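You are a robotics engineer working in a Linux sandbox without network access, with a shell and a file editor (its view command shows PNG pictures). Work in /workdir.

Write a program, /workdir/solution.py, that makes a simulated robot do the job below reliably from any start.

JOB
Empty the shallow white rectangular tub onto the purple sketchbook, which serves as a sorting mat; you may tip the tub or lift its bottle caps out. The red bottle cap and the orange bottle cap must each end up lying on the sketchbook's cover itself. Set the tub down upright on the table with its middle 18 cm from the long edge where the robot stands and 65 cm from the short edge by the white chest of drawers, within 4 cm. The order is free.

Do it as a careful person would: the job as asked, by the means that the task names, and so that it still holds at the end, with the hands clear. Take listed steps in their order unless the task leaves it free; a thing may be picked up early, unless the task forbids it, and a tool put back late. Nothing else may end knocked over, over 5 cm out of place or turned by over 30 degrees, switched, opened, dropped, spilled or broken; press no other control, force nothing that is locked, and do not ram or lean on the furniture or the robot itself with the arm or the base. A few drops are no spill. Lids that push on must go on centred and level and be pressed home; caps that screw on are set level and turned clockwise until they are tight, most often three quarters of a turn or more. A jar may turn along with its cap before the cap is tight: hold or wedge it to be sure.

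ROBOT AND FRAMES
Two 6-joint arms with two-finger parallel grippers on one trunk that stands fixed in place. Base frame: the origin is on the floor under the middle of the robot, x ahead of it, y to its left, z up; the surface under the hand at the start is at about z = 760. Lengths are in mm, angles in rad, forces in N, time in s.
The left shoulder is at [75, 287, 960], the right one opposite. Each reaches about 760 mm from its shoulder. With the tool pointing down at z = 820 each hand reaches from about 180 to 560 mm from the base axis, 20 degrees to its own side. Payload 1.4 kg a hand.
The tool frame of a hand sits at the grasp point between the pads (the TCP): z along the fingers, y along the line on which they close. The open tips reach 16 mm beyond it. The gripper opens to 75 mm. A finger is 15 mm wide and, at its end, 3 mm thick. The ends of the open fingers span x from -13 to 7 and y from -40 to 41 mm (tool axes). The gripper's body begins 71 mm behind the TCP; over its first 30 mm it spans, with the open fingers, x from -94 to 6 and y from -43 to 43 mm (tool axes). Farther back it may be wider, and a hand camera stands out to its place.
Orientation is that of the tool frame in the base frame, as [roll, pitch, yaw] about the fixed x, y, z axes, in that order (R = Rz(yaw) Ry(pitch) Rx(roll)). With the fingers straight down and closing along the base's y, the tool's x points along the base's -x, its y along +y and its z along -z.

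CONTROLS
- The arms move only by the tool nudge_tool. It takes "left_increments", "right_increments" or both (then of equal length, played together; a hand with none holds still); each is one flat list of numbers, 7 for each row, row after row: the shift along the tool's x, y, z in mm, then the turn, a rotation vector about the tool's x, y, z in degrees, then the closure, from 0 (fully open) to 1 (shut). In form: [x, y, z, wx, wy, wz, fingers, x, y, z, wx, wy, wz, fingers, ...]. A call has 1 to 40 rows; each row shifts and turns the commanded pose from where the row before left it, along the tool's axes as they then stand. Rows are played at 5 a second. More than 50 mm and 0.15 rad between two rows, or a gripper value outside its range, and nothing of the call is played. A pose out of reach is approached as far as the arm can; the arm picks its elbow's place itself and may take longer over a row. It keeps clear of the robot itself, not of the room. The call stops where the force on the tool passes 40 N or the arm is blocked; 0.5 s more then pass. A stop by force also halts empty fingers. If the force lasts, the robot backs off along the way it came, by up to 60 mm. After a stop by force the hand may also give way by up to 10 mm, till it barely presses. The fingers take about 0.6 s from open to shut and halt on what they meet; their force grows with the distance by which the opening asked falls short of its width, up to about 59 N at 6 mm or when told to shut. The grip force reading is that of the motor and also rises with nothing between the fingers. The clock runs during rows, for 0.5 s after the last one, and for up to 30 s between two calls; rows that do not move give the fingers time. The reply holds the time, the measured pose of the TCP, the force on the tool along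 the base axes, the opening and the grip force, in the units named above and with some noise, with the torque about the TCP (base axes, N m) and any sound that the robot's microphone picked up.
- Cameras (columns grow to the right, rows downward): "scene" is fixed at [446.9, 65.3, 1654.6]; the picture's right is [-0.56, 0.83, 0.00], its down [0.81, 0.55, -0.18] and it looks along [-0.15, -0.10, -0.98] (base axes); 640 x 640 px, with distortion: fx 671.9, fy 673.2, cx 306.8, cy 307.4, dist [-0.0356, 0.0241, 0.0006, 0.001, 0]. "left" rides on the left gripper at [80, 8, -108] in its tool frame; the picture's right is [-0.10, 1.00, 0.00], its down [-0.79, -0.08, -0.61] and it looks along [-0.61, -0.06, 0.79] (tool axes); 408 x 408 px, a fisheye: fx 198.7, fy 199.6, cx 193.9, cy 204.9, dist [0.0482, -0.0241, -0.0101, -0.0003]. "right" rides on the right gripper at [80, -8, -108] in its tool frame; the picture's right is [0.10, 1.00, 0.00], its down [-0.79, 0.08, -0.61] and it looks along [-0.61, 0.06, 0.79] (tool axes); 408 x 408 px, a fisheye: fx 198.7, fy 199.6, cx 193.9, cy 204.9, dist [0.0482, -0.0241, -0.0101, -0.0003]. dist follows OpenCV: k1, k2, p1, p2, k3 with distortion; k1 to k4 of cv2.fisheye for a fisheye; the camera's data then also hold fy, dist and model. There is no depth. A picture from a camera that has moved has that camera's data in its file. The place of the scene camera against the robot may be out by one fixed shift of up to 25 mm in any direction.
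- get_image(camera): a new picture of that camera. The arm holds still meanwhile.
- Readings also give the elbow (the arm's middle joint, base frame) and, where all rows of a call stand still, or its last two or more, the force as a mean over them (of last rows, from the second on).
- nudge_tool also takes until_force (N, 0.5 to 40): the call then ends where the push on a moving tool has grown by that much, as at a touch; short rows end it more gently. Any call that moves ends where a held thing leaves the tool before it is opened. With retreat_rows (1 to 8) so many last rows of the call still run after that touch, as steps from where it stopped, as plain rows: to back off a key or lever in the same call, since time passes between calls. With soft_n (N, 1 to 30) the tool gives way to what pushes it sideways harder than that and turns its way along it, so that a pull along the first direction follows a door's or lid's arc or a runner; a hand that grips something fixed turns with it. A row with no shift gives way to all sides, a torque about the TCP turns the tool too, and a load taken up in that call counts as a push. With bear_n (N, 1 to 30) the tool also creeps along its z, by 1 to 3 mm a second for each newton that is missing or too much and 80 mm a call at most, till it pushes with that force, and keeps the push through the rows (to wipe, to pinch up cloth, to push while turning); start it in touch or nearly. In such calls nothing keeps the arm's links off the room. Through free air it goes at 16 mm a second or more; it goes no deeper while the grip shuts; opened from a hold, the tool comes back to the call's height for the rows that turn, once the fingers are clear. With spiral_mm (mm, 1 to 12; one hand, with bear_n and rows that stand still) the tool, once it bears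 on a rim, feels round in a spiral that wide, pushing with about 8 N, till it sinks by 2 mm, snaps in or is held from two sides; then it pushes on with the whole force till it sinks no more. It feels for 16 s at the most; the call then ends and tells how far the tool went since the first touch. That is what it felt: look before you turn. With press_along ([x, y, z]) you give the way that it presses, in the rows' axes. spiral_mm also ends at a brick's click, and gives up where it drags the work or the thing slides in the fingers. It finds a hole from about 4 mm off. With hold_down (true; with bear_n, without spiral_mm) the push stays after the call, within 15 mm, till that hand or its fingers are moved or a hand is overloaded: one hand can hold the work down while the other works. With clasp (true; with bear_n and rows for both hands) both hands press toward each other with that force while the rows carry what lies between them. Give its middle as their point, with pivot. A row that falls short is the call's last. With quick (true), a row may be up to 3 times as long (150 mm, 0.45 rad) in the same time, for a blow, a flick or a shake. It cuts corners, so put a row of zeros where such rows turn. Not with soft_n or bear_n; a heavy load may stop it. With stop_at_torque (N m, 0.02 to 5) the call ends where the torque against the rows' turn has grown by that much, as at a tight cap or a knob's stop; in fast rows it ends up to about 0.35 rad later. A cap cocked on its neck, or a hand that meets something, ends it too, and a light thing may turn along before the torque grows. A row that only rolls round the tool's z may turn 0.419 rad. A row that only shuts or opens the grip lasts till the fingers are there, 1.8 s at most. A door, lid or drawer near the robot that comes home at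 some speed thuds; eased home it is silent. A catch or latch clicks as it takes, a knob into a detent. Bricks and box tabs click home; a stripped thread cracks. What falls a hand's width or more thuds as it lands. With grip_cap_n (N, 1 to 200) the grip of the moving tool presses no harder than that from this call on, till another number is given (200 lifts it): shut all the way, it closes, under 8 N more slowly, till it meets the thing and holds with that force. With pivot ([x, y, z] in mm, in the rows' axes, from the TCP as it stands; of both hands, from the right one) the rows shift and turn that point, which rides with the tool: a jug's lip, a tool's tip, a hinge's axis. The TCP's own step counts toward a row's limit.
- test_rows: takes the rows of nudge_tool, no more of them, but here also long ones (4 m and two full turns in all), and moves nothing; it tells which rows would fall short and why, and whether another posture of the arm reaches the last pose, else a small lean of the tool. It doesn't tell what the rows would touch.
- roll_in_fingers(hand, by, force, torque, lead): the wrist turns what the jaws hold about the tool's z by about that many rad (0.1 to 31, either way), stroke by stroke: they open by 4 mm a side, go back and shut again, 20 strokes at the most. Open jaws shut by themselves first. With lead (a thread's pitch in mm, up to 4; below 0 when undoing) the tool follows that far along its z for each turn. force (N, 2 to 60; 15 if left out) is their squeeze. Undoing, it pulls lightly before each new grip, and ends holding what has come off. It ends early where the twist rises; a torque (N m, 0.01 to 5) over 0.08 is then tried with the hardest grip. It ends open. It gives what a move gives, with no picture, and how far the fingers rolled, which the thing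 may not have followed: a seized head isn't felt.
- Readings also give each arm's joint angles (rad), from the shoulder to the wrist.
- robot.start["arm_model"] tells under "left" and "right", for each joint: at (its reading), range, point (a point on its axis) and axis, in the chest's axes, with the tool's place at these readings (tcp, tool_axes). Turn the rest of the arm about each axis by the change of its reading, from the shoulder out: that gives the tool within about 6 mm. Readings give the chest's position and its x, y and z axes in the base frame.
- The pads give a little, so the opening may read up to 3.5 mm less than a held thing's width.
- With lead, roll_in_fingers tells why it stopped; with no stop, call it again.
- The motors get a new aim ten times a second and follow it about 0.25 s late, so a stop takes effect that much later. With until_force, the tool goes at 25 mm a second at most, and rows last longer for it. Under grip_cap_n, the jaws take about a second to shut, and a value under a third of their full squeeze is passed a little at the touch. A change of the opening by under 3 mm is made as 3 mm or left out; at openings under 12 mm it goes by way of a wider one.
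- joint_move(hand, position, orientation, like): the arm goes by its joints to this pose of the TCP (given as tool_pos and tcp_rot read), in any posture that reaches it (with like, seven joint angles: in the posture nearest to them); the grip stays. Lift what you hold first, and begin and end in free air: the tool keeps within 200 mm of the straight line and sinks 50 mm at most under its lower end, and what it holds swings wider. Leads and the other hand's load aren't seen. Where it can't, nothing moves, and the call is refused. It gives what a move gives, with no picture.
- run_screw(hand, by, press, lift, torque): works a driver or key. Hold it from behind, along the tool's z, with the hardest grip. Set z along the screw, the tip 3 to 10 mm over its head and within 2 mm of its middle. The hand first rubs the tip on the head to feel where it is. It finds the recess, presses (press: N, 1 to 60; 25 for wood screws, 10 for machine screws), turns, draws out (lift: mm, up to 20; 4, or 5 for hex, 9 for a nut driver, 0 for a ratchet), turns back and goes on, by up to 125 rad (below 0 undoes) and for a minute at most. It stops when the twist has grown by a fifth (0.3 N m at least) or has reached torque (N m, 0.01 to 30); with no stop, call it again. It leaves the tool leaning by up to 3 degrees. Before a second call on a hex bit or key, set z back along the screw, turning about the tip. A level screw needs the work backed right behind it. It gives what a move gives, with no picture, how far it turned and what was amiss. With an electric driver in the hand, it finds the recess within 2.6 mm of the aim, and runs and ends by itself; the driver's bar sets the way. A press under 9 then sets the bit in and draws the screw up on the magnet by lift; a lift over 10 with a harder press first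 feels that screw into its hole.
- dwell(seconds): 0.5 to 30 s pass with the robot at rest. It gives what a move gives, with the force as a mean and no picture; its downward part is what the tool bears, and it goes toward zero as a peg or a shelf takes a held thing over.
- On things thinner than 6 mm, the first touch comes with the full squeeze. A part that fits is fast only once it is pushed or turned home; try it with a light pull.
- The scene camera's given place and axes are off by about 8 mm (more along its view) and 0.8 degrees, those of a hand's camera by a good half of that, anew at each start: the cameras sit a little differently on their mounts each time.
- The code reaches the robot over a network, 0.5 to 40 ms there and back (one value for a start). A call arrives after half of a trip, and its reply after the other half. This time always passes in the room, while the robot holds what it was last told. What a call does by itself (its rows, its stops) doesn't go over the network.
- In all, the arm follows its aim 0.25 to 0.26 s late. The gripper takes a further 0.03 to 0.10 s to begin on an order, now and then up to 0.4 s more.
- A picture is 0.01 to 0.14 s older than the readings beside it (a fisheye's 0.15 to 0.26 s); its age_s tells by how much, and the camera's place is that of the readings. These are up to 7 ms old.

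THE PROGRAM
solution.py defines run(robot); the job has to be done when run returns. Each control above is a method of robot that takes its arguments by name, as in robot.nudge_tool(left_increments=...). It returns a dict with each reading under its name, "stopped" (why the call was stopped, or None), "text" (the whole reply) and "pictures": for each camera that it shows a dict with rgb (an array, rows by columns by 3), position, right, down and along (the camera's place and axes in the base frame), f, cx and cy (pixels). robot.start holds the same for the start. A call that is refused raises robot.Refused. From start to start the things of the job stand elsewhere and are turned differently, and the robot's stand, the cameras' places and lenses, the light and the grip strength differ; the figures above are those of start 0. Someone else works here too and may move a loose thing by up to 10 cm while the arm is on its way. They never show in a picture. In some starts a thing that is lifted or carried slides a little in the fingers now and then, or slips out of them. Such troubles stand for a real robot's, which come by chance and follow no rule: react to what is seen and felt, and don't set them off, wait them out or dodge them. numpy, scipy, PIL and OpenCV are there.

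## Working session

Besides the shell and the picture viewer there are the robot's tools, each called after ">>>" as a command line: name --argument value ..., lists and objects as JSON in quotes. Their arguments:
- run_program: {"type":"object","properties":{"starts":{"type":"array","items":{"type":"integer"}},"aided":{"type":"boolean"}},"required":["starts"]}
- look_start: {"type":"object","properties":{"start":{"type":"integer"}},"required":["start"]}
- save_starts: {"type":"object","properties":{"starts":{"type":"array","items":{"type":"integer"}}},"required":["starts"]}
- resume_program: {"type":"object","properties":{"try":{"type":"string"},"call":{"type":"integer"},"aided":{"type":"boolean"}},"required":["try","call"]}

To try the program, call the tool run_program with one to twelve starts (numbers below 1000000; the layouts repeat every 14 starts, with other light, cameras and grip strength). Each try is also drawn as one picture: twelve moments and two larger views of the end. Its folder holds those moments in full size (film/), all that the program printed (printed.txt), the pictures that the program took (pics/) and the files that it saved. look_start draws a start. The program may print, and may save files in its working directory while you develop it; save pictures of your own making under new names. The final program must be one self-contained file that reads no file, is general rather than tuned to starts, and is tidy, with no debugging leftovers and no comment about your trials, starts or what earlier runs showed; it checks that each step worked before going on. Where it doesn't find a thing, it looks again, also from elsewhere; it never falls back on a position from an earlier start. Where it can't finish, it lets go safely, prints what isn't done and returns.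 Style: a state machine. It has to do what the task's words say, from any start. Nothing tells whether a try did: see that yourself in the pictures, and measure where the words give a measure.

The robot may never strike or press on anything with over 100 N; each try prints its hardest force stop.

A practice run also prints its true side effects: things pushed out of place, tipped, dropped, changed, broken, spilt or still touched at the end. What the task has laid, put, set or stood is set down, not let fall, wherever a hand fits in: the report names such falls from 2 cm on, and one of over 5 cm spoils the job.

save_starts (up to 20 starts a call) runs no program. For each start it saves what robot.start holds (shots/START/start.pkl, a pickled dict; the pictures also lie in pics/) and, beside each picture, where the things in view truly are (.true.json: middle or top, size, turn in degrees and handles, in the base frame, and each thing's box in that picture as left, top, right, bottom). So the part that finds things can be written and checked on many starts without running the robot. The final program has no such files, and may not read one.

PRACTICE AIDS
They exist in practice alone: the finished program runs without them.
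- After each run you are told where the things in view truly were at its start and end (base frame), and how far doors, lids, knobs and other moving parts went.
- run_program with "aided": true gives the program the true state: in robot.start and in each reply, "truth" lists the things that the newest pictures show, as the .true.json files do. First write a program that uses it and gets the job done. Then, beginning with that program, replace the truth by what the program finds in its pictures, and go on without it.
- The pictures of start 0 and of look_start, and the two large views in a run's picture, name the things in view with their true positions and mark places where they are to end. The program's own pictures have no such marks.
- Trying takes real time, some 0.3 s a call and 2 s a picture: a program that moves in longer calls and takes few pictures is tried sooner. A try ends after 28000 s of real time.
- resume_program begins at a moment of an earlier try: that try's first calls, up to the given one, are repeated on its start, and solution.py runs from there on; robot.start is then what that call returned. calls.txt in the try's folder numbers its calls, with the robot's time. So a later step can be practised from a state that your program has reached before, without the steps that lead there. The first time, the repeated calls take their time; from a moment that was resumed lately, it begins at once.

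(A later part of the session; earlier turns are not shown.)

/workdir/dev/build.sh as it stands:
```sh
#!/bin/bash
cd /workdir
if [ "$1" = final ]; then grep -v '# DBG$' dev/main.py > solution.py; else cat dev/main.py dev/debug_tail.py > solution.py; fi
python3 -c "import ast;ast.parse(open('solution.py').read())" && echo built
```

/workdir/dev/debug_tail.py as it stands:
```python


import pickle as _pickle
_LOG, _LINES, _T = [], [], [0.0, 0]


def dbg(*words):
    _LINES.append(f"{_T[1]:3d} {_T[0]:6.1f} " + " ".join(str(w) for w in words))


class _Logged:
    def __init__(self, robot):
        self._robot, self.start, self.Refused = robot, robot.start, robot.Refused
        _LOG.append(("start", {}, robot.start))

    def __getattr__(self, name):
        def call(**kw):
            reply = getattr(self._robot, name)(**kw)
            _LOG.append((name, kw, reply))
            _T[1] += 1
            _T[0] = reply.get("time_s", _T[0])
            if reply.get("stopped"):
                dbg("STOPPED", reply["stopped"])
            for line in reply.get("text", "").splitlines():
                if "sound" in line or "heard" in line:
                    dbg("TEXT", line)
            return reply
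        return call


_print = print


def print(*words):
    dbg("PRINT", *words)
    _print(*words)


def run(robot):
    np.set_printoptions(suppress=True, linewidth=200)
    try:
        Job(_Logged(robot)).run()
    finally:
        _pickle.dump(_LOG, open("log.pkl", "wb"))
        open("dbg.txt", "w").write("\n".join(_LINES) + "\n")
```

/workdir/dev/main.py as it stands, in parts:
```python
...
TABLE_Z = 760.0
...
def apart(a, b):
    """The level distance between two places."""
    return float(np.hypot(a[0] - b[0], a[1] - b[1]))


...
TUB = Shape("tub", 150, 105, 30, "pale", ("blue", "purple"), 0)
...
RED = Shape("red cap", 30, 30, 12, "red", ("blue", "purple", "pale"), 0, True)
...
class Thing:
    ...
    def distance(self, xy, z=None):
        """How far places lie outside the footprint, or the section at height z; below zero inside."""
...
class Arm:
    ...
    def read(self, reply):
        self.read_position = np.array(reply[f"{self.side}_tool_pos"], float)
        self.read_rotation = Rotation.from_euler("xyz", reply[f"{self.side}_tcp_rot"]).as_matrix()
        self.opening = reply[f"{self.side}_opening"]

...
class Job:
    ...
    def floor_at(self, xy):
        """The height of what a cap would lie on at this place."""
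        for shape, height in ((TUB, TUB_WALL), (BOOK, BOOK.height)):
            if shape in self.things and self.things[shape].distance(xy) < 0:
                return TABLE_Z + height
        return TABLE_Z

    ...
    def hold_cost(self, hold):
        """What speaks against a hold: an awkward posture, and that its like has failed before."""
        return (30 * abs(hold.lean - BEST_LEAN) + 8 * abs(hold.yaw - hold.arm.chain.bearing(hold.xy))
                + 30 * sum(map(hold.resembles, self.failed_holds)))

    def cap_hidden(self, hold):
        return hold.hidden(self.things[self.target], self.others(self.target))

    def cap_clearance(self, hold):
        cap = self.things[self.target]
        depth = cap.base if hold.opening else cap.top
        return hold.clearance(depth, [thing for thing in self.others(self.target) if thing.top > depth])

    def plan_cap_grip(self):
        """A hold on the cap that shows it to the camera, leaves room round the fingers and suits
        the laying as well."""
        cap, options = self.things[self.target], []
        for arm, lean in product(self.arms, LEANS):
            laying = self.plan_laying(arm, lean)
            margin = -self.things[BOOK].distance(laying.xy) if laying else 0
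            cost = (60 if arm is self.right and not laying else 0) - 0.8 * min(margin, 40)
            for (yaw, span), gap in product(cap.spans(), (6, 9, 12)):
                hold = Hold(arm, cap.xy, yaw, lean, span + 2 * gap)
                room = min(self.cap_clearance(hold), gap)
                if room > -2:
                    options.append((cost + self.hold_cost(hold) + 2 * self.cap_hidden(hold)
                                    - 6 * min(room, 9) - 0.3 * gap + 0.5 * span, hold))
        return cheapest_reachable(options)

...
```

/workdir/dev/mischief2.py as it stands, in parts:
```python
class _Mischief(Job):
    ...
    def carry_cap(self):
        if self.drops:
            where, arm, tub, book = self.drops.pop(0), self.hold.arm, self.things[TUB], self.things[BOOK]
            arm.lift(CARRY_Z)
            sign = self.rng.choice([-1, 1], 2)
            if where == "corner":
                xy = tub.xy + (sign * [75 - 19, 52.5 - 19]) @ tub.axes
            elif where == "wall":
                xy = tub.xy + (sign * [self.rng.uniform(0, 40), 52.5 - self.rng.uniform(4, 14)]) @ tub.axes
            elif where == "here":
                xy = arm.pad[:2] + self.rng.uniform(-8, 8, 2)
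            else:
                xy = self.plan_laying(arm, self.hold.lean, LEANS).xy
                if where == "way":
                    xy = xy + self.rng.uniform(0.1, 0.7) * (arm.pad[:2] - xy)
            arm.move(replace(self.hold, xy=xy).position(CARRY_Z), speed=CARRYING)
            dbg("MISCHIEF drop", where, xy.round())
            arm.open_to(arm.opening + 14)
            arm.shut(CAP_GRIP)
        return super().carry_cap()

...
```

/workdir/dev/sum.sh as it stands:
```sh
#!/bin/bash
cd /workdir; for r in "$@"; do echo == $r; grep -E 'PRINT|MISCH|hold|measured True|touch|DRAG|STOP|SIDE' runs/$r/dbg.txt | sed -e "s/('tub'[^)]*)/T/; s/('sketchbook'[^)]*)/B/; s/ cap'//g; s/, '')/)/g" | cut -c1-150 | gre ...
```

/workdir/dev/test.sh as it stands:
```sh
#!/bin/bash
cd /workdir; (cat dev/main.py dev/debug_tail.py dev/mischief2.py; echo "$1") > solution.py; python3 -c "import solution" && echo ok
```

View /tmp/m.png

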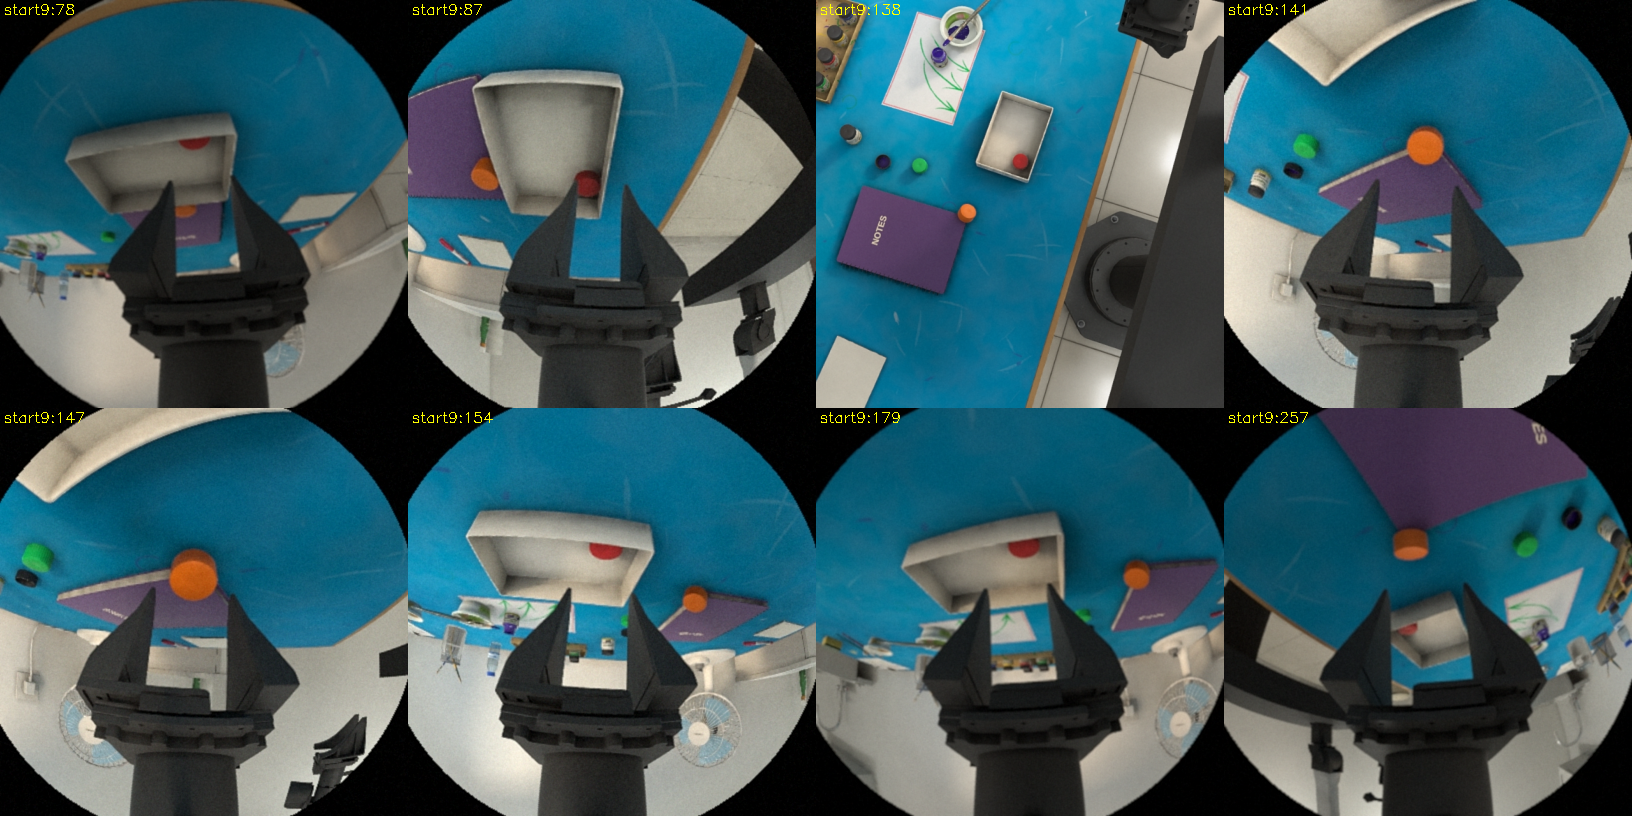

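```bash
cd /workdir && python3 - <<'EOF'
p='dev/main.py'; s=open(p).read()
def rep(a,b,n=1):
    global s
    assert s.count(a)==n,(s.count(a),a)
    s=s.replace(a,b)
rep("2 * self.cap_hidden(hold)","self.cap_hidden(hold) ** 2 / 4",2)
rep('''        """The height of what a cap would lie on at this place."""''','''        """The height of what a cap would lie on at this place; beside a thing it lies farther out."""''')
rep("self.things[shape].distance(xy) < 0:\n                return TABLE_Z + height","self.things[shape].distance(xy) < RED.width / 4:\n                return TABLE_Z + height")
open(p,'w').write(s)
p='dev/mischief2.py'; s=open(p).read()
rep("        if self.drops:\n","        if self.drops and (self.drops[0] in ('way','book','here') or apart(self.things[TUB].xy, self.hold.xy) < 110):\n")
open(p,'w').write(s)
EOF
grep -n -B1 -A1 'cap_hidden(hold)' dev/main.py; dev/test.sh 'SEED=7; DROPS=("corner","way","wall"); LIES=((TUB,RED,ORANGE),(BOOK,))'; dev/sum.sh 026_start10 | grep -B12 -A6 "doesn't get over" | cut -c1-140
```

```text
868-                if room > -2:
869:                    options.append((cost + self.hold_cost(hold) + self.cap_hidden(hold) ** 2 / 4
870-                                    - 6 * min(room, 9) - 0.3 * gap + 0.5 * span, hold))
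--
877-            hold = Hold(arm, cap.xy, yaw, lean, 0.0)
878:            options.append((self.hold_cost(hold) + self.cap_hidden(hold) ** 2 / 4 - 6 * self.cap_clearance(hold), hold))
879-        return cheapest_reachable(options)
ok
157  215.6 touch -0.1 offset [ 1.1  1.3 -0.3]
162  224.0    measured True [B] [-3.8 -2.1  0. ] 0.8
166  229.2 laid orange cap [495. 178. 779.] touch 0.5 margin 43.0
171  236.2    measured False [T, B, ('red, [394.0, -90.7], 172, 762.0, 'SIDE'), ('orange, [488.9, 188.1], 0, 773.0)] [0. 0. 0.] 0.0
171  236.2    hold left [394. -91.] -50 15 0.0
174  245.4    measured True [T, ('red, [404.3, -109.6], 183, 762.0, 'SIDE')] [-2.5  0.6  0. ] -4.2
178  253.5    hold right [ 404. -110.] 30 15 0.0
181  258.4    measured True [T, ('red, [399.3, -94.5], 179, 762.0, 'SIDE')] [-1.6  1.2  0. ] -2.7
182  262.5    hold left [399. -94.] -50 15 0.0
184  266.0    measured True [T, ('red, [404.1, -109.5], 184, 762.0, 'SIDE')] [-2.6  0.9  0. ] -4.1
185  271.3    hold right [ 404. -109.] 30 15 0.0
187  273.8    measured True [T, ('red, [398.8, -94.4], 179, 762.0, 'SIDE')] [-1.7  1.3  0. ] -2.8
187  273.8 PRINT APPROACH_CAP: the hand doesn't get over the red cap
191  279.2    measured False [T, B, ('red, [399.1, -100.7], 173, 762.0, 'SIDE'), ('orange, [494.3, 178.3], 0, 773.0)] [0. 0. 0.] 0.0
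191  279.2    hold left [ 399. -101.] -50 15 0.0
194  286.6    measured True [T, ('red, [404.3, -108.1], 184, 762.0, 'SIDE')] [-2.6  0.6  0. ] -4.4
194  286.6    hold left [ 404. -108.] -50 22 0.0
196  289.5    measured True [T, ('red, [405.2, -109.6], 185, 762.0, 'SIDE')] [-2.4  0.8  0. ] -4.0
196  289.5 -- DRAG_CAP
```

>>> run_program --starts '[9,10]' --aided true

```text
start 9: the program ran to its end; ended at 266 s after 184 calls; force stops 0; side effects: none; picture: runs/027_start9/film.png
truly, at the start (base frame, mm): bottle cap middle [420.0, 110.0, 768.0], turned -90.0 degrees; sketchbook middle [603.0, 95.0, 766.0], turned -89.0 degrees; bottle cap middle [430.0, 50.0, 770.0], turned -90.0 degrees; cap tub middle [430.0, 80.0, 775.0], turned -90.0 degrees; craft table top [680.0, -250.0, 760.0], turned -90.0 degrees; postcard-size canvas board middle [615.0, 375.0, 762.0], turned -95.0 degrees; bottle cap middle [620.0, -50.0, 766.0], turned -90.0 degrees
truly, at the end (base frame, mm): bottle cap middle [559.0, 61.0, 779.0], turned -122.0 degrees; sketchbook middle [603.0, 95.0, 766.0], turned -89.0 degrees; bottle cap middle [536.0, 117.0, 781.0], turned -92.0 degrees; cap tub middle [462.0, -157.0, 775.0], turned -93.0 degrees; craft table top [680.0, -250.0, 760.0], turned -90.0 degrees; wide flat paintbrush middle [613.0, -371.0, 794.0], turned 66.0 degrees; postcard-size canvas board middle [615.0, 375.0, 762.0], turned -95.0 degrees; mixing cup middle [633.0, -337.0, 775.0], turned -90.0 degrees; pen drawer middle [504.0, 130.0, 656.0], slid to 0.0 (shut 0.0, open 320.0); violet paint jar middle [655.0, -267.0, 779.0], turned -98.0 degrees
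truly, parts that move: spare paint drawer slides from 0 (shut) to 320 (open) mm: 0 at the start, 0 to 0 on the way, 0 at the end; pen drawer slides from 0 (shut) to 320 (open) mm: 0 at the start, 0 to 0 on the way, 0 at the end; desk fan speed dial turns from 0 (shut) to 120 (open) degrees: 0 at the start, 0 to 0 on the way, 0 at the end
the tub's place is at [ 459. -157.]
CARRY_CAP: the red cap isn't in the fingers
CARRY_CAP: the orange cap isn't in the fingers
CARRY_CAP: the red cap isn't in the fingers
done: both caps lie on the sketchbook, the tub stands 5 mm from its place

start 10: the program ran to its end; ended at 298 s after 212 calls; force stops 0; side effects: none; picture: runs/027_start10/film.png
truly, at the start (base frame, mm): bottle cap middle [320.0, 110.0, 768.0], turned -90.0 degrees; sketchbook middle [526.0, 121.0, 766.0], turned 3.0 degrees; bottle cap middle [330.0, 50.0, 770.0], turned -90.0 degrees; cap tub middle [330.0, 80.0, 775.0], turned -90.0 degrees; craft table top [580.0, -250.0, 760.0], turned -90.0 degrees; bottle cap middle [520.0, -50.0, 766.0], turned -90.0 degrees; postcard-size canvas board middle [515.0, 375.0, 762.0], turned -95.0 degrees; paint jar lid middle [590.0, -35.0, 765.0], turned -70.0 degrees; pen cap middle [625.0, 343.0, 766.0], turned 5.0 degrees; sketch pen middle [620.0, 396.0, 765.0], turned 5.0 degrees; violet paint jar middle [555.0, -267.0, 779.0], turned -98.0 degrees; grass painting middle [561.0, -251.0, 760.0], its own corners [[487.0, -147.0, 760.0], [490.0, -358.0, 760.0], [638.0, -355.0, 760.0], [637.0, -145.0, 760.0]], 100% lying open; paint jar lid middle [665.0, -65.0, 794.0], turned -80.0 degrees; white paint jar middle [665.0, -65.0, 779.0], turned -80.0 degrees; mixing cup middle [533.0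, -337.0, 775.0], turned -90.0 degrees; wide flat paintbrush middle [513.0, -371.0, 794.0], turned 66.0 degrees
truly, at the end (base frame, mm): bottle cap middle [504.0, 180.0, 788.0], turned 166.0 degrees; sketchbook middle [531.0, 118.0, 766.0], turned 4.0 degrees; bottle cap middle [503.0, 127.0, 781.0], turned -57.0 degrees; cap tub middle [355.0, -156.0, 775.0], turned -91.0 degrees; craft table top [580.0, -250.0, 760.0], turned -90.0 degrees; wide flat paintbrush middle [513.0, -371.0, 794.0], turned 66.0 degrees; postcard-size canvas board middle [515.0, 375.0, 762.0], turned -95.0 degrees; mixing cup middle [533.0, -337.0, 775.0], turned -90.0 degrees; violet paint jar middle [555.0, -267.0, 779.0], turned -98.0 degrees; grass painting middle [561.0, -251.0, 760.0], its own corners [[487.0, -147.0, 760.0], [490.0, -358.0, 760.0], [638.0, -355.0, 760.0], [637.0, -145.0, 760.0]], 100% lying open; pen cap middle [625.0, 343.0, 766.0], turned 5.0 degrees; sketch pen middle [620.0, 396.0, 765.0], turned 5.0 degrees; spare mixing cup middle [560.0, -555.0, 775.0], turned -50.0 degrees; bottle cap middle [520.0, -50.0, 766.0], turned -90.0 degrees
truly, parts that move: desk fan speed dial turns from 0 (shut) to 120 (open) degrees: 0 at the start, 0 to 0 on the way, 0 at the end
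the tub's place is at [ 356. -149.]
CARRY_CAP: the red cap isn't in the fingers
CARRY_CAP: the orange cap isn't in the fingers
CARRY_CAP: the red cap isn't in the fingers
GRIP_CAP: the fingers don't get down beside the orange cap
GRIP_CAP: the fingers don't get down beside the orange cap
done: both caps lie on the sketchbook, the tub stands 6 mm from its place
```

```bash
cd /workdir && python3 - <<'EOF'
p='dev/main.py'; s=open(p).read()
def rep(a,b,n=1):
    global s
    assert s.count(a)==n,(s.count(a),a)
    s=s.replace(a,b)
rep('''                    options.append((cost + self.hold_cost(hold) + self.cap_hidden(hold) ** 2 / 4
                                    - 6 * min(room, 9) - 0.3 * gap + 0.5 * span, hold))
''','''                    options.append((cost + self.cap_hold_cost(hold) - 6 * min(room, 9) - 0.3 * gap + 0.5 * span, hold))
''')
rep("self.hold_cost(hold) + self.cap_hidden(hold) ** 2 / 4 - 6","self.cap_hold_cost(hold) - 6")
rep('''    def cap_clearance(self, hold):
''','''    def cap_hold_cost(self, hold):
        return self.hold_cost(hold) + self.cap_hidden(hold) ** 2 / 4

    def cap_clearance(self, hold):
''')
rep('''        """The height of what a cap would lie on at this place; beside a thing it lies farther out."""''','''        """The height of what a cap with its middle at this place would lie on."""''')
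open(p,'w').write(s)
EOF
dev/build.sh final; awk 'length>120{print FILENAME": "FNR": "length}' solution.py; cp dev/main.py dev/main_v28.py; md5sum solution.py; sed -n '/    def grip_cap/,/    def approach_tub/p' solution.py; grep -n '#' solution.py | cut -c1-140 | wc -l
```

```text
built
02136720d96db7424b865785f1dce347  solution.py
    def grip_cap(self):
        arm, cap = self.hold.arm, self.things[self.target]
        self.descend(cap.top)
        offset = self.cap_offset(arm)
        for again in range(3):
            if again:
                arm.nudge(16 * UP)
            arm.nudge(at_height(offset, 0.0))
            arm.touch_down(arm.tip_height - cap.base)
            if arm.tip_height > cap.base + 8:
                raise Setback(f"the fingers don't get down beside the {cap.shape.name}")
            arm.rise += cap.base - arm.tip_height
            if self.hold.lean > LOW_CAMERA_LEAN or self.cap_hidden(self.hold) > 0.8 * cap.shape.width:
                break
            offset = self.cap_offset(arm)
            if abs(offset @ heading(self.hold.yaw)) < 4:
                break
        arm.shut(CAP_GRIP)
        self.carried_at = 0.0
        self.check_cap_held()
        return State.CARRY_CAP

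    def check_cap_held(self):
        spans = [span for _, span in self.things[self.target].spans()]
        if not min(spans) - 8 < self.hold.arm.opening < max(spans) + 4:
            raise Setback(f"the {self.target.name} isn't in the fingers")

    def carry_cap(self):
        """Bring the cap over the cover or, if that is out of this arm's reach, to the other arm."""
        arm = self.hold.arm
        arm.lift(CARRY_Z)
        self.check_cap_held()
        for _ in range(4):
            laying = self.plan_laying(arm, self.hold.lean, LEANS)
            self.hold = laying or self.plan_relay(arm, self.hold.lean) or self.hold
            arm.move(self.hold.position(CARRY_Z), self.hold.rotation, CARRYING)
            self.check_cap_held()
            if laying is None:
                return State.LAY_CAP
            arm.settle(at_height(laying.position(CARRY_Z)[:2], arm.position[2]), within=5)
            planned = self.laying_room(laying.xy)
            if BOOK not in self.look(arm, [shape for shape in self.near(laying.xy) if shape is not self.target]):
                self.look_from_above()
            elif self.laying_room(arm.pad[:2]) > min(planned - 5, 13):
                return State.LAY_CAP
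        raise Setback("no place on the cover is under the hand")

    def lay_cap(self):
        arm = self.hold.arm
        self.check_cap_held()
        floor = self.floor_at(arm.pad)
        arm.touch_down(arm.tip_height - floor)
        self.things[self.target] = Thing(self.target, arm.pad[:2], base=floor)
        self.release(self.target.width + RELEASE_GAP)
        return State.SURVEY

    def release(self, opening):
        self.hold.arm.open_to(opening)
        self.carried_at = None
        self.hold.arm.lift(HOVER_Z)

    def approach_tub(self):
37
```

```bash
cd /workdir && md5sum solution.py && wc -l solution.py && python3 -c "import ast;ast.parse(open('solution.py').read())" && grep -n "DBG\|pickle\|open(" solution.py | head
```

```text
02136720d96db7424b865785f1dce347  solution.py
1172 solution.py
```

```bash
cd /workdir && sed -n 1,420p solution.py
```

```text
"""Empty the white tub onto the purple sketchbook and set the tub down at its place.

The scene camera finds the things roughly. The hand cameras, calibrated on the fingertips,
measure them closely and also show how the hand is truly tilted. Each cap is lifted out and
laid on the cover; then the tub is pinched by a wall and carried to the place that is measured
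from the table's edges. Lengths are in mm, angles in rad, places in the robot's base frame.
"""
from copy import copy
from dataclasses import dataclass, replace
from enum import Enum, auto
from functools import lru_cache
from itertools import product

import cv2
import numpy as np
from scipy.optimize import least_squares
from scipy.spatial.transform import Rotation

# The table. The chest of drawers stands by the short edge on the robot's left.
TABLE_Z = 760.0
TABLE_TRIM = 12.0           # width of the wooden border round the blue top
FROM_LONG_EDGE = 180.0
FROM_SHORT_EDGE = 650.0
TUB_TOLERANCE = 16.0        # as measured; the rest of the 40 allowed is for errors of measuring

# The gripper, in tool axes.
FINGERTIP = np.array([7.0, 0.0, 16.0])      # the corner of the tips that the hand camera sees
PAD = np.array([0.0, 0.0, 12.0])            # the middle of the pads' lowest part
FINGER = np.array([(8, -1, 18), (8, 4, 18), (-6, -1, 18),       # corners of a shut finger
                   (8, 28, -45), (8, 28, -70), (8, -1, -70), (-70, -1, -60)])
CAMERA = np.array([80.0, 0.0, -108.0])
FULL_OPENING = 75.0

# Heights of the fingertips.
HOVER_Z = TABLE_Z + 58
TRAVEL_Z = TABLE_Z + 55
CARRY_Z = TABLE_Z + 47      # a cap clears the tub's rim even when the arm sags
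PINCH_Z = TABLE_Z + 10
TUB_LIFT = 20.0

# Speeds (mm/s), grips (N) and gaps.
FAST, CARRYING, SLOW, GENTLE, CREEPING = 170.0, 80.0, 60.0, 30.0, 8.0
ROW_TIME, ROW_TURN = 0.2, 0.1
CAP_GRIP, TUB_GRIP = 14.0, 22.0
PINCH_OPENING = 34.0
RELEASE_GAP = 16.0
DRAG = 32.0
ROOM = 12.0                 # a gap that is wide enough
CLEAR_OF_TRUNK = 170.0      # the least x for a hand or its camera
LEANS = tuple(np.radians([0, 8, 15, 22, 29, 35]))
YAWS = np.radians(np.arange(-120, 121, 10))
BEST_LEAN = np.radians(15)
LOW_CAMERA_LEAN = np.radians(25)    # beyond it a lowered hand sees a cap too flatly to place it

# Places for the left hand; the right one's are mirrored.
PARKING = ((260, 340, 950), (240, 450, 980))
LOOKOUTS = ((300, 150, 960), (430, 170, 960), (400, 330, 960))
CALIBRATION_PLACES = ((320, 330), (370, 290), (320, 250), (380, 370))
WORK_AREA = np.array([480.0, 0.0])

MAX_TRIES = 10
MAX_SETBACKS = 24

# How far a hand may truly be tilted and raised against its readings, and tilts to start from.
TILT_DOUBT, HEIGHT_DOUBT = 0.07, 5.0
TILT_GUESSES = ((0, 0, 0), (0.12, 0, 0), (-0.12, 0, 0), (0, 0.12, 0), (0, -0.12, 0))

UP = np.array([0.0, 0.0, 1.0])
GRAZING = 0.36              # slope of a line of sight below which colours and places mislead


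def turn(vector):
    """The rotation matrix of a rotation vector."""
    return cv2.Rodrigues(np.asarray(vector, float))[0]


def turn_vector(matrix):
    return Rotation.from_matrix(matrix).as_rotvec()


def heading(angle):
    return np.array([np.cos(angle), np.sin(angle)])


def at_height(xy, z):
    xy = np.asarray(xy, float)
    return np.concatenate([xy, np.full(xy.shape[:-1] + (1,), z)], axis=-1)


def apart(a, b):
    """The level distance between two places."""
    return float(np.hypot(a[0] - b[0], a[1] - b[1]))


def square_grid(half, step):
    count = int(np.ceil(half / step))
    ticks = np.arange(-count, count + 1) * step
    return np.stack(np.meshgrid(ticks, ticks, indexing="ij"), axis=-1)


# ---------------------------------------------------------------------------- the things

@dataclass(frozen=True)
class Shape:
    name: str
    length: float
    width: float
    height: float
    colour: str
    against: tuple          # colours that show where the thing is not
    coloured_from: float    # height from which it has its colour
    is_round: bool = False


TUB = Shape("tub", 150, 105, 30, "pale", ("blue", "purple"), 0)
BOOK = Shape("sketchbook", 210, 148, 13, "purple", ("blue", "pale"), 13)
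RED = Shape("red cap", 30, 30, 12, "red", ("blue", "purple", "pale"), 0, True)
ORANGE = Shape("orange cap", 31, 31, 17, "orange", ("blue", "purple", "pale"), 0, True)
CAPS = (RED, ORANGE)
SHAPES = (TUB, BOOK, *CAPS)
TUB_WALL = 2.0
LEAST_SEEN = {TUB: 0.35, BOOK: 0.35, RED: 0.65, ORANGE: 0.65}


@dataclass(frozen=True)
class Thing:
    shape: Shape
    xy: np.ndarray
    yaw: float = 0.0        # direction of its length, or of the axis of a cap on its side
    base: float = TABLE_Z
    on_side: bool = False

    @property
    def top(self):
        return self.base + (self.shape.width if self.on_side else self.shape.height)

    @property
    def axes(self):
        return np.array([heading(self.yaw), heading(self.yaw + np.pi / 2)])

    def distance(self, xy, z=None):
        """How far places lie outside the footprint, or the section at height z; below zero inside."""
        offset = np.asarray(xy)[..., :2] - self.xy
        half = [self.shape.length / 2, self.shape.width / 2]
        if self.on_side:
            half = [self.shape.height / 2, half[1] if z is None else np.sqrt(abs((z - self.base) * (self.top - z)))]
        elif self.shape.is_round:
            return np.linalg.norm(offset, axis=-1) - half[1]
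        beyond = np.abs(offset @ self.axes.T) - half
        return np.linalg.norm(np.maximum(beyond, 0), axis=-1) + np.minimum(beyond.max(axis=-1), 0)

    def room(self, xy, start):
        """How far places lie from the footprint's edge, on the side of it where `start` is."""
        return self.distance(xy) * np.sign(self.distance(start))

    def spans(self):
        """The yaws with which a hand can take a cap, each with the width between the fingers."""
        if not self.on_side:
            return [(yaw, self.shape.width) for yaw in YAWS]
        yaws = (self.yaw + np.arange(4) * np.pi / 2 + np.pi) % (2 * np.pi) - np.pi
        return [(yaw, span) for yaw, span in zip(yaws, (self.shape.width, self.shape.height) * 2) if abs(yaw) < 2.4]

    def miss(self, origin, rays):
        """How far rays pass outside the coloured body; zero for those that graze it."""
        levels = np.unique(np.linspace(self.base + self.shape.coloured_from, self.top, 15 if self.on_side else 7))
        return np.min([self.distance(meet_level(origin, rays, z), z) for z in levels], axis=0)


def meet_level(origin, rays, z):
    return origin[:2] + rays[..., :2] * (z - origin[2]) / np.minimum(rays[..., 2:], -0.02)


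# ---------------------------------------------------------------------------- seeing

def colour_masks(rgb, fingers):
    """The masks of the colours, and for each thing's colour the two that meet at its outline.
    `fingers` masks the hand's own fingers, which look pale in bright light."""
    smooth = cv2.GaussianBlur(rgb.astype(np.float32) / 255, (0, 0), 0.7)
    hue, saturation, value = cv2.split(cv2.cvtColor(smooth, cv2.COLOR_RGB2HSV))
    bluish = (hue > 178) & (hue < 225) & (saturation > 0.5)
    table = value[bluish & (value > 0.08)]
    value = value / (np.median(table) if table.size else 0.5)
    lit = value > 0.2
    blue = lit & bluish
    purple = lit & (hue > 245) & (hue < 325) & (saturation > 0.22) & (saturation < 0.7)
    pale = (value > 0.52) & (saturation < 0.42) & ~purple & ~fingers
    reddish = lit & ((hue > 340) | (hue < 8)) & (saturation > 0.35)
    orangish = lit & (hue >= 8) & (hue < 36) & (saturation > 0.45)
    pages = cv2.dilate(purple.astype(np.uint8), np.ones((17, 17))) > 0
    masks = {"blue": blue, "purple": purple, "pale": pale,
             "red": reddish & (saturation > 0.45), "orange": orangish & (saturation > 0.56),
             "wood": lit & (hue > 15) & (hue < 50) & (saturation > 0.3)}
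    outlines = {"purple": (purple, blue | pale), "pale": (pale & ~pages, blue),
                "red": (reddish, ~reddish), "orange": (orangish, ~orangish)}
    return masks, outlines


def border(inner, outer, gap=3.5):
    """The pixels, to half a pixel, where one mask gives way to another."""
    to_inner, to_outer = (cv2.distanceTransform((~mask).astype(np.uint8), cv2.DIST_L2, 5)
                          for mask in (inner, outer))
    side, near = to_inner < to_outer, to_inner + to_outer <= gap
    across = np.argwhere((side[:, 1:] != side[:, :-1]) & near[:, 1:] & near[:, :-1]) + [0, 0.5]
    along = np.argwhere((side[1:] != side[:-1]) & near[1:] & near[:-1]) + [0.5, 0]
    return np.vstack([across, along])[:, ::-1]


class View:
    """A picture, its colours and the pose of the camera that took it. `offset` corrects the
    camera's given place; `hand` is the TCP of the hand that carries it, `fingers` their corners."""

    def __init__(self, picture, offset, hand=None, fingers=()):
        self.rgb = picture["rgb"]
        axes = np.column_stack([picture["right"], picture["down"], picture["along"]])
        self.position = self.read_position = np.array(picture["position"]) + offset
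        self.axes = self.read_axes = Rotation.from_matrix(axes).as_matrix()
        self.hand, self.tilt, self.rise = hand, np.zeros(3), 0.0
        self.fisheye = picture.get("model") == "fisheye"
        self.dist = np.array(picture.get("dist", np.zeros(5)), float)
        self.lens = np.array([[picture["f"], 0, picture["cx"]],
                              [0, picture.get("fy", picture["f"]), picture["cy"]], [0, 0, 1]])
        covered = np.zeros(self.rgb.shape[:2], np.uint8)
        for corners in fingers:
            cv2.fillConvexPoly(covered, cv2.convexHull(self.pixels(corners).round().astype(np.int32)), 1)
        self.masks, outlines = colour_masks(self.rgb, covered > 0)
        self.borders = {colour: self.rays(border(*pair)) @ self.axes for colour, pair in outlines.items()}

    def corrected(self, tilt, rise):
        """The view as it is if the hand is truly tilted (a rotation vector) and raised so much."""
        view, rotation = copy(self), turn(tilt)
        view.tilt, view.rise = np.array(tilt, float), rise
        view.position = self.hand + rotation @ (self.read_position - self.hand) + rise * UP
        view.axes = rotation @ self.read_axes
        return view

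    def pixels(self, points):
        """Where points show in the picture; far outside it for those out of view."""
        x, y, depth = np.moveaxis((points - self.position) @ self.axes, -1, 0)
        ahead = np.hypot(x, y) < 2.5 * depth
        x, y = (np.where(ahead, v / np.maximum(depth, 1e-6), 0) for v in (x, y))
        k, r2 = self.dist, x * x + y * y + 1e-12
        if self.fisheye:
            angle = np.arctan(np.sqrt(r2))
            scale = angle * np.polyval([*k[::-1], 1], angle ** 2) / np.sqrt(r2)
            x, y = x * scale, y * scale
        else:
            scale = np.polyval([k[4], k[1], k[0], 1], r2)
            x, y = (x * scale + 2 * k[2] * x * y + k[3] * (r2 + 2 * x * x),
                    y * scale + 2 * k[3] * x * y + k[2] * (r2 + 2 * y * y))
        pixels = np.stack([x, y], axis=-1) * np.diag(self.lens)[:2] + self.lens[:2, 2]
        return np.where(ahead[..., None], pixels, -1e3)

    def rays(self, pixels):
        if len(pixels) == 0:
            return np.zeros((0, 3))
        undistort = cv2.fisheye.undistortPoints if self.fisheye else cv2.undistortPoints
        flat = undistort(np.array(pixels, float).reshape(-1, 1, 2), self.lens, self.dist)
        rays = at_height(flat.reshape(-1, 2), 1.0) @ self.axes.T
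        return rays / np.linalg.norm(rays, axis=1, keepdims=True)

    def evidence(self, shape, grid, z):
        """For a grid of places: 1 where the thing may be, -1 where it isn't, 0 where it is hidden."""
        votes = self.masks[shape.colour].astype(np.float32) - np.any([self.masks[c] for c in shape.against], axis=0)
        steep = np.linalg.norm(grid - self.position[:2], axis=-1) < (self.position[2] - z) / GRAZING
        return cv2.remap(votes, self.pixels(at_height(grid, z)).astype(np.float32), None, cv2.INTER_LINEAR) * steep

    def search(self, shape, base, around, radius, yaws=(0.0,)):
        """The pose within a radius and with one of these yaws that suits the picture best."""
        step, rim = max(2.0, shape.width / 32), shape.width / 5
        half = np.hypot(shape.length, shape.width) / 2 + rim
        grid, patch = square_grid(radius + half, step), square_grid(half, step)
        if shape.is_round:              # a cap on its side fills only a part of its circle
            evidence = np.maximum(self.evidence(shape, grid + around, base + shape.height / 2), 0)
        else:
            evidence = np.minimum(*(self.evidence(shape, grid + around, base + z)
                                    for z in (shape.coloured_from, shape.height)))
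        away = np.linalg.norm(grid, axis=-1) / radius
        handicap = np.where(away > 1, 9.0, 0.15 * away)
        best, found = -np.inf, None
        for yaw in yaws:
            distance = Thing(shape, np.zeros(2), yaw).distance(patch)
            kernel = np.where(distance < 0, 1.0, -1.0 * (distance < rim)) / np.sum(distance < 0)
            score = cv2.filter2D(evidence, -1, kernel, borderType=cv2.BORDER_CONSTANT) - handicap
            peak = np.unravel_index(np.argmax(score), score.shape)
            if score[peak] > best:
                best, found = score[peak], Thing(shape, around + grid[peak], yaw, base)
        return found

    def silhouette(self, thing):
        """For places in and round a thing: the evidence, and how far outside it they show."""
        shape = thing.shape
        grid = thing.xy + square_grid(shape.length + shape.height, shape.width / 30)
        z = (thing.base + shape.coloured_from + thing.top) / 2
        return self.evidence(shape, grid, z), thing.miss(self.position, at_height(grid, z) - self.position)

    def agreement(self, thing):
        """The share of a thing that is seen, and the share that the picture contradicts."""
        evidence, miss = self.silhouette(thing)
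        inside, around = evidence[miss < -2], evidence[(miss > 3) & (miss < thing.shape.width / 4)]
        return np.mean(inside > 0.5), max(np.mean(inside < -0.5), np.mean(around > 0.5))

    def overlap(self, thing):
        """How well a thing's silhouette and its colour cover each other, from 0 to 1."""
        evidence, miss = self.silhouette(thing)
        inside, coloured = (miss < 0) & (evidence != 0), evidence > 0
        return np.sum(inside & coloured) / max(1, np.sum(inside | coloured))

    def outline(self, thing, within):
        """Rays through the thing's outline, with the pixels that a mm makes on each."""
        rays = self.borders[thing.shape.colour] @ self.axes.T
        steep = rays[:, 2] < -(GRAZING / 2 if thing.shape.is_round else GRAZING)
        rays = rays[steep & (np.abs(thing.miss(self.position, rays)) < within)]
        if thing.shape.is_round and not thing.on_side:      # a wall of the tub may hide the near side
            reach = np.linalg.norm(meet_level(self.position, rays, thing.top) - self.position[:2], axis=1)
            rays = rays[reach > apart(thing.xy, self.position) - thing.shape.width / 6]
        return rays, self.lens[0, 0] * np.abs(rays[:, 2]) ** 1.5 / (self.position[2] - thing.top)

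    def fit(self, thing, free=0):
        """Fit a thing to its outline, and with it the first `free` of the hand's two tilts and
        its height. Returns the thing and the view that goes with it."""
        hand = np.array([*self.tilt[:2], self.rise])
        doubt = np.array([30, 30, 0.3, TILT_DOUBT, TILT_DOUBT, HEIGHT_DOUBT])[:3 + free]
        x = np.r_[0, 0, 0, hand[:free]]

        def posed(x):
            roll, pitch, rise = *x[3:], *hand[free:]
            view = self.corrected([roll, pitch, 0], rise) if free else self
            return replace(thing, xy=thing.xy + x[:2], yaw=thing.yaw + x[2]), view

        for within, softness in ((22.0, 6.0), (14.0, 3.0), (7.0, 1.5)):
            moved, view = posed(x)
            rays, scale = view.outline(moved, within)
            stride = max(1, len(rays) // 200)
            rays, scale = rays[::stride] @ view.axes, scale[::stride]

            def residuals(x):
                moved, view = posed(x)
                error = moved.miss(view.position, rays @ view.axes.T) * scale / softness
                return np.r_[x / doubt, 0.5 * softness * np.sign(error) * np.sqrt(np.log1p(error ** 2))]

            x = least_squares(residuals, x, x_scale=doubt, max_nfev=25).x
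        return posed(x)

    def attitude(self, cap):
        """The cap as it lies: flat, or on its side if that suits the picture clearly better."""
        flat, _ = self.fit(cap)
        sideways = max((self.fit(replace(cap, yaw=yaw, on_side=True))[0] for yaw in np.arange(4) * np.pi / 4),
                       key=self.overlap)
        return sideways if self.overlap(sideways) > self.overlap(flat) + 0.06 else flat

    def confirms(self, thing):
        seen, contradicted = self.agreement(thing)
        return seen > LEAST_SEEN[thing.shape] and contradicted < 0.2

    def support(self, thing):
        """How many pixels of the outline lie where the thing has it."""
        rays, scale = self.outline(thing, 7.0)
        return np.sum(np.abs(thing.miss(self.position, rays)) * scale < 1.5)

    def table_edge(self, outward, near):
        """The place on a table edge that is nearest to `near`, or None if the edge isn't seen.
        `outward` is roughly the direction in which the edge faces."""
        rays = self.rays(border(self.masks["blue"], self.masks["wood"], gap=5.0))
        points = meet_level(self.position, rays[rays[:, 2] < -0.35], TABLE_Z)
        if len(points) < 40:
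            return None
        votes = []
        for angle in outward + np.radians(np.arange(-30, 30.1, 0.5)):
            offsets = np.sort(points @ heading(angle))
            counts = np.searchsorted(offsets, offsets + 8) - np.arange(len(offsets))
            votes.append((counts.max(), angle, offsets[counts.argmax()] + 4))
        _, angle, offset = max(votes)
        points = points[np.abs(points @ heading(angle) - offset) < 6]
        middle = points.mean(axis=0)
        along, normal = np.linalg.svd(points - middle, full_matrices=False)[2]
        if len(points) < 40 or np.ptp(np.percentile(points @ along, [10, 90])) < 80:
            return None
        normal = normal * np.sign(normal @ heading(outward))
        return middle + along * ((near - middle) @ along) + normal * TABLE_TRIM

    def fingertip(self, expected):
        """The pixel of a fingertip's point, or None unless it shows clearly against the table."""
        left, top = np.round(expected).astype(int) - 22
        window = np.s_[top:top + 52, left:left + 44]
        blue = cv2.GaussianBlur(self.rgb[window][..., 2].astype(np.float32), (0, 0), 0.6)
        blue = cv2.resize(blue, None, fx=4, fy=4, interpolation=cv2.INTER_CUBIC)
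        dark = blue < (np.percentile(blue, 3) + np.median(blue[:88])) / 2
        count, labels, stats, _ = cv2.connectedComponentsWithStats(dark.astype(np.uint8))
        if count < 2:
            return None
        rows, columns = np.nonzero(labels == 1 + np.argmax(stats[1:, cv2.CC_STAT_AREA]))
        point = columns[rows < rows.min() + 12]
        tip = np.array([left + (point.mean() + 0.5) / 4 - 0.5, top + rows.min() / 4 - 0.5])
        column, row = np.round(tip).astype(int)
        clear = self.masks["blue"][row - 7:row - 2, column - 6:column + 7].mean() > 0.9
        return tip if clear and np.ptp(point) < 36 else None


# ---------------------------------------------------------------------------- the arms

class Setback(Exception):
    """A step didn't work out."""


def tool_rotation(yaw, lean):
    """Fingers down, leaning forward by `lean`, with `yaw` as the forward direction."""
    return turn([0, 0, yaw]) @ turn([0, -lean, 0]) @ np.diag([-1.0, 1.0, -1.0])


@lru_cache
def hand_points(opening):
    """Points on the fingers and under the camera, in tool axes."""
    fingers = [(x, side * (opening / 2 + y), FINGERTIP[2] - up)
               for up in range(0, 45, 7)
               for x in np.linspace(FINGERTIP[0], -4 - 1.05 * up, 5)
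               for y in (0, 3 + 0.2 * up) for side in (-1, 1)]
    return np.vstack([fingers, CAMERA + np.array([[18, -20, 8], [18, 20, 8]])])


class Chain:
```

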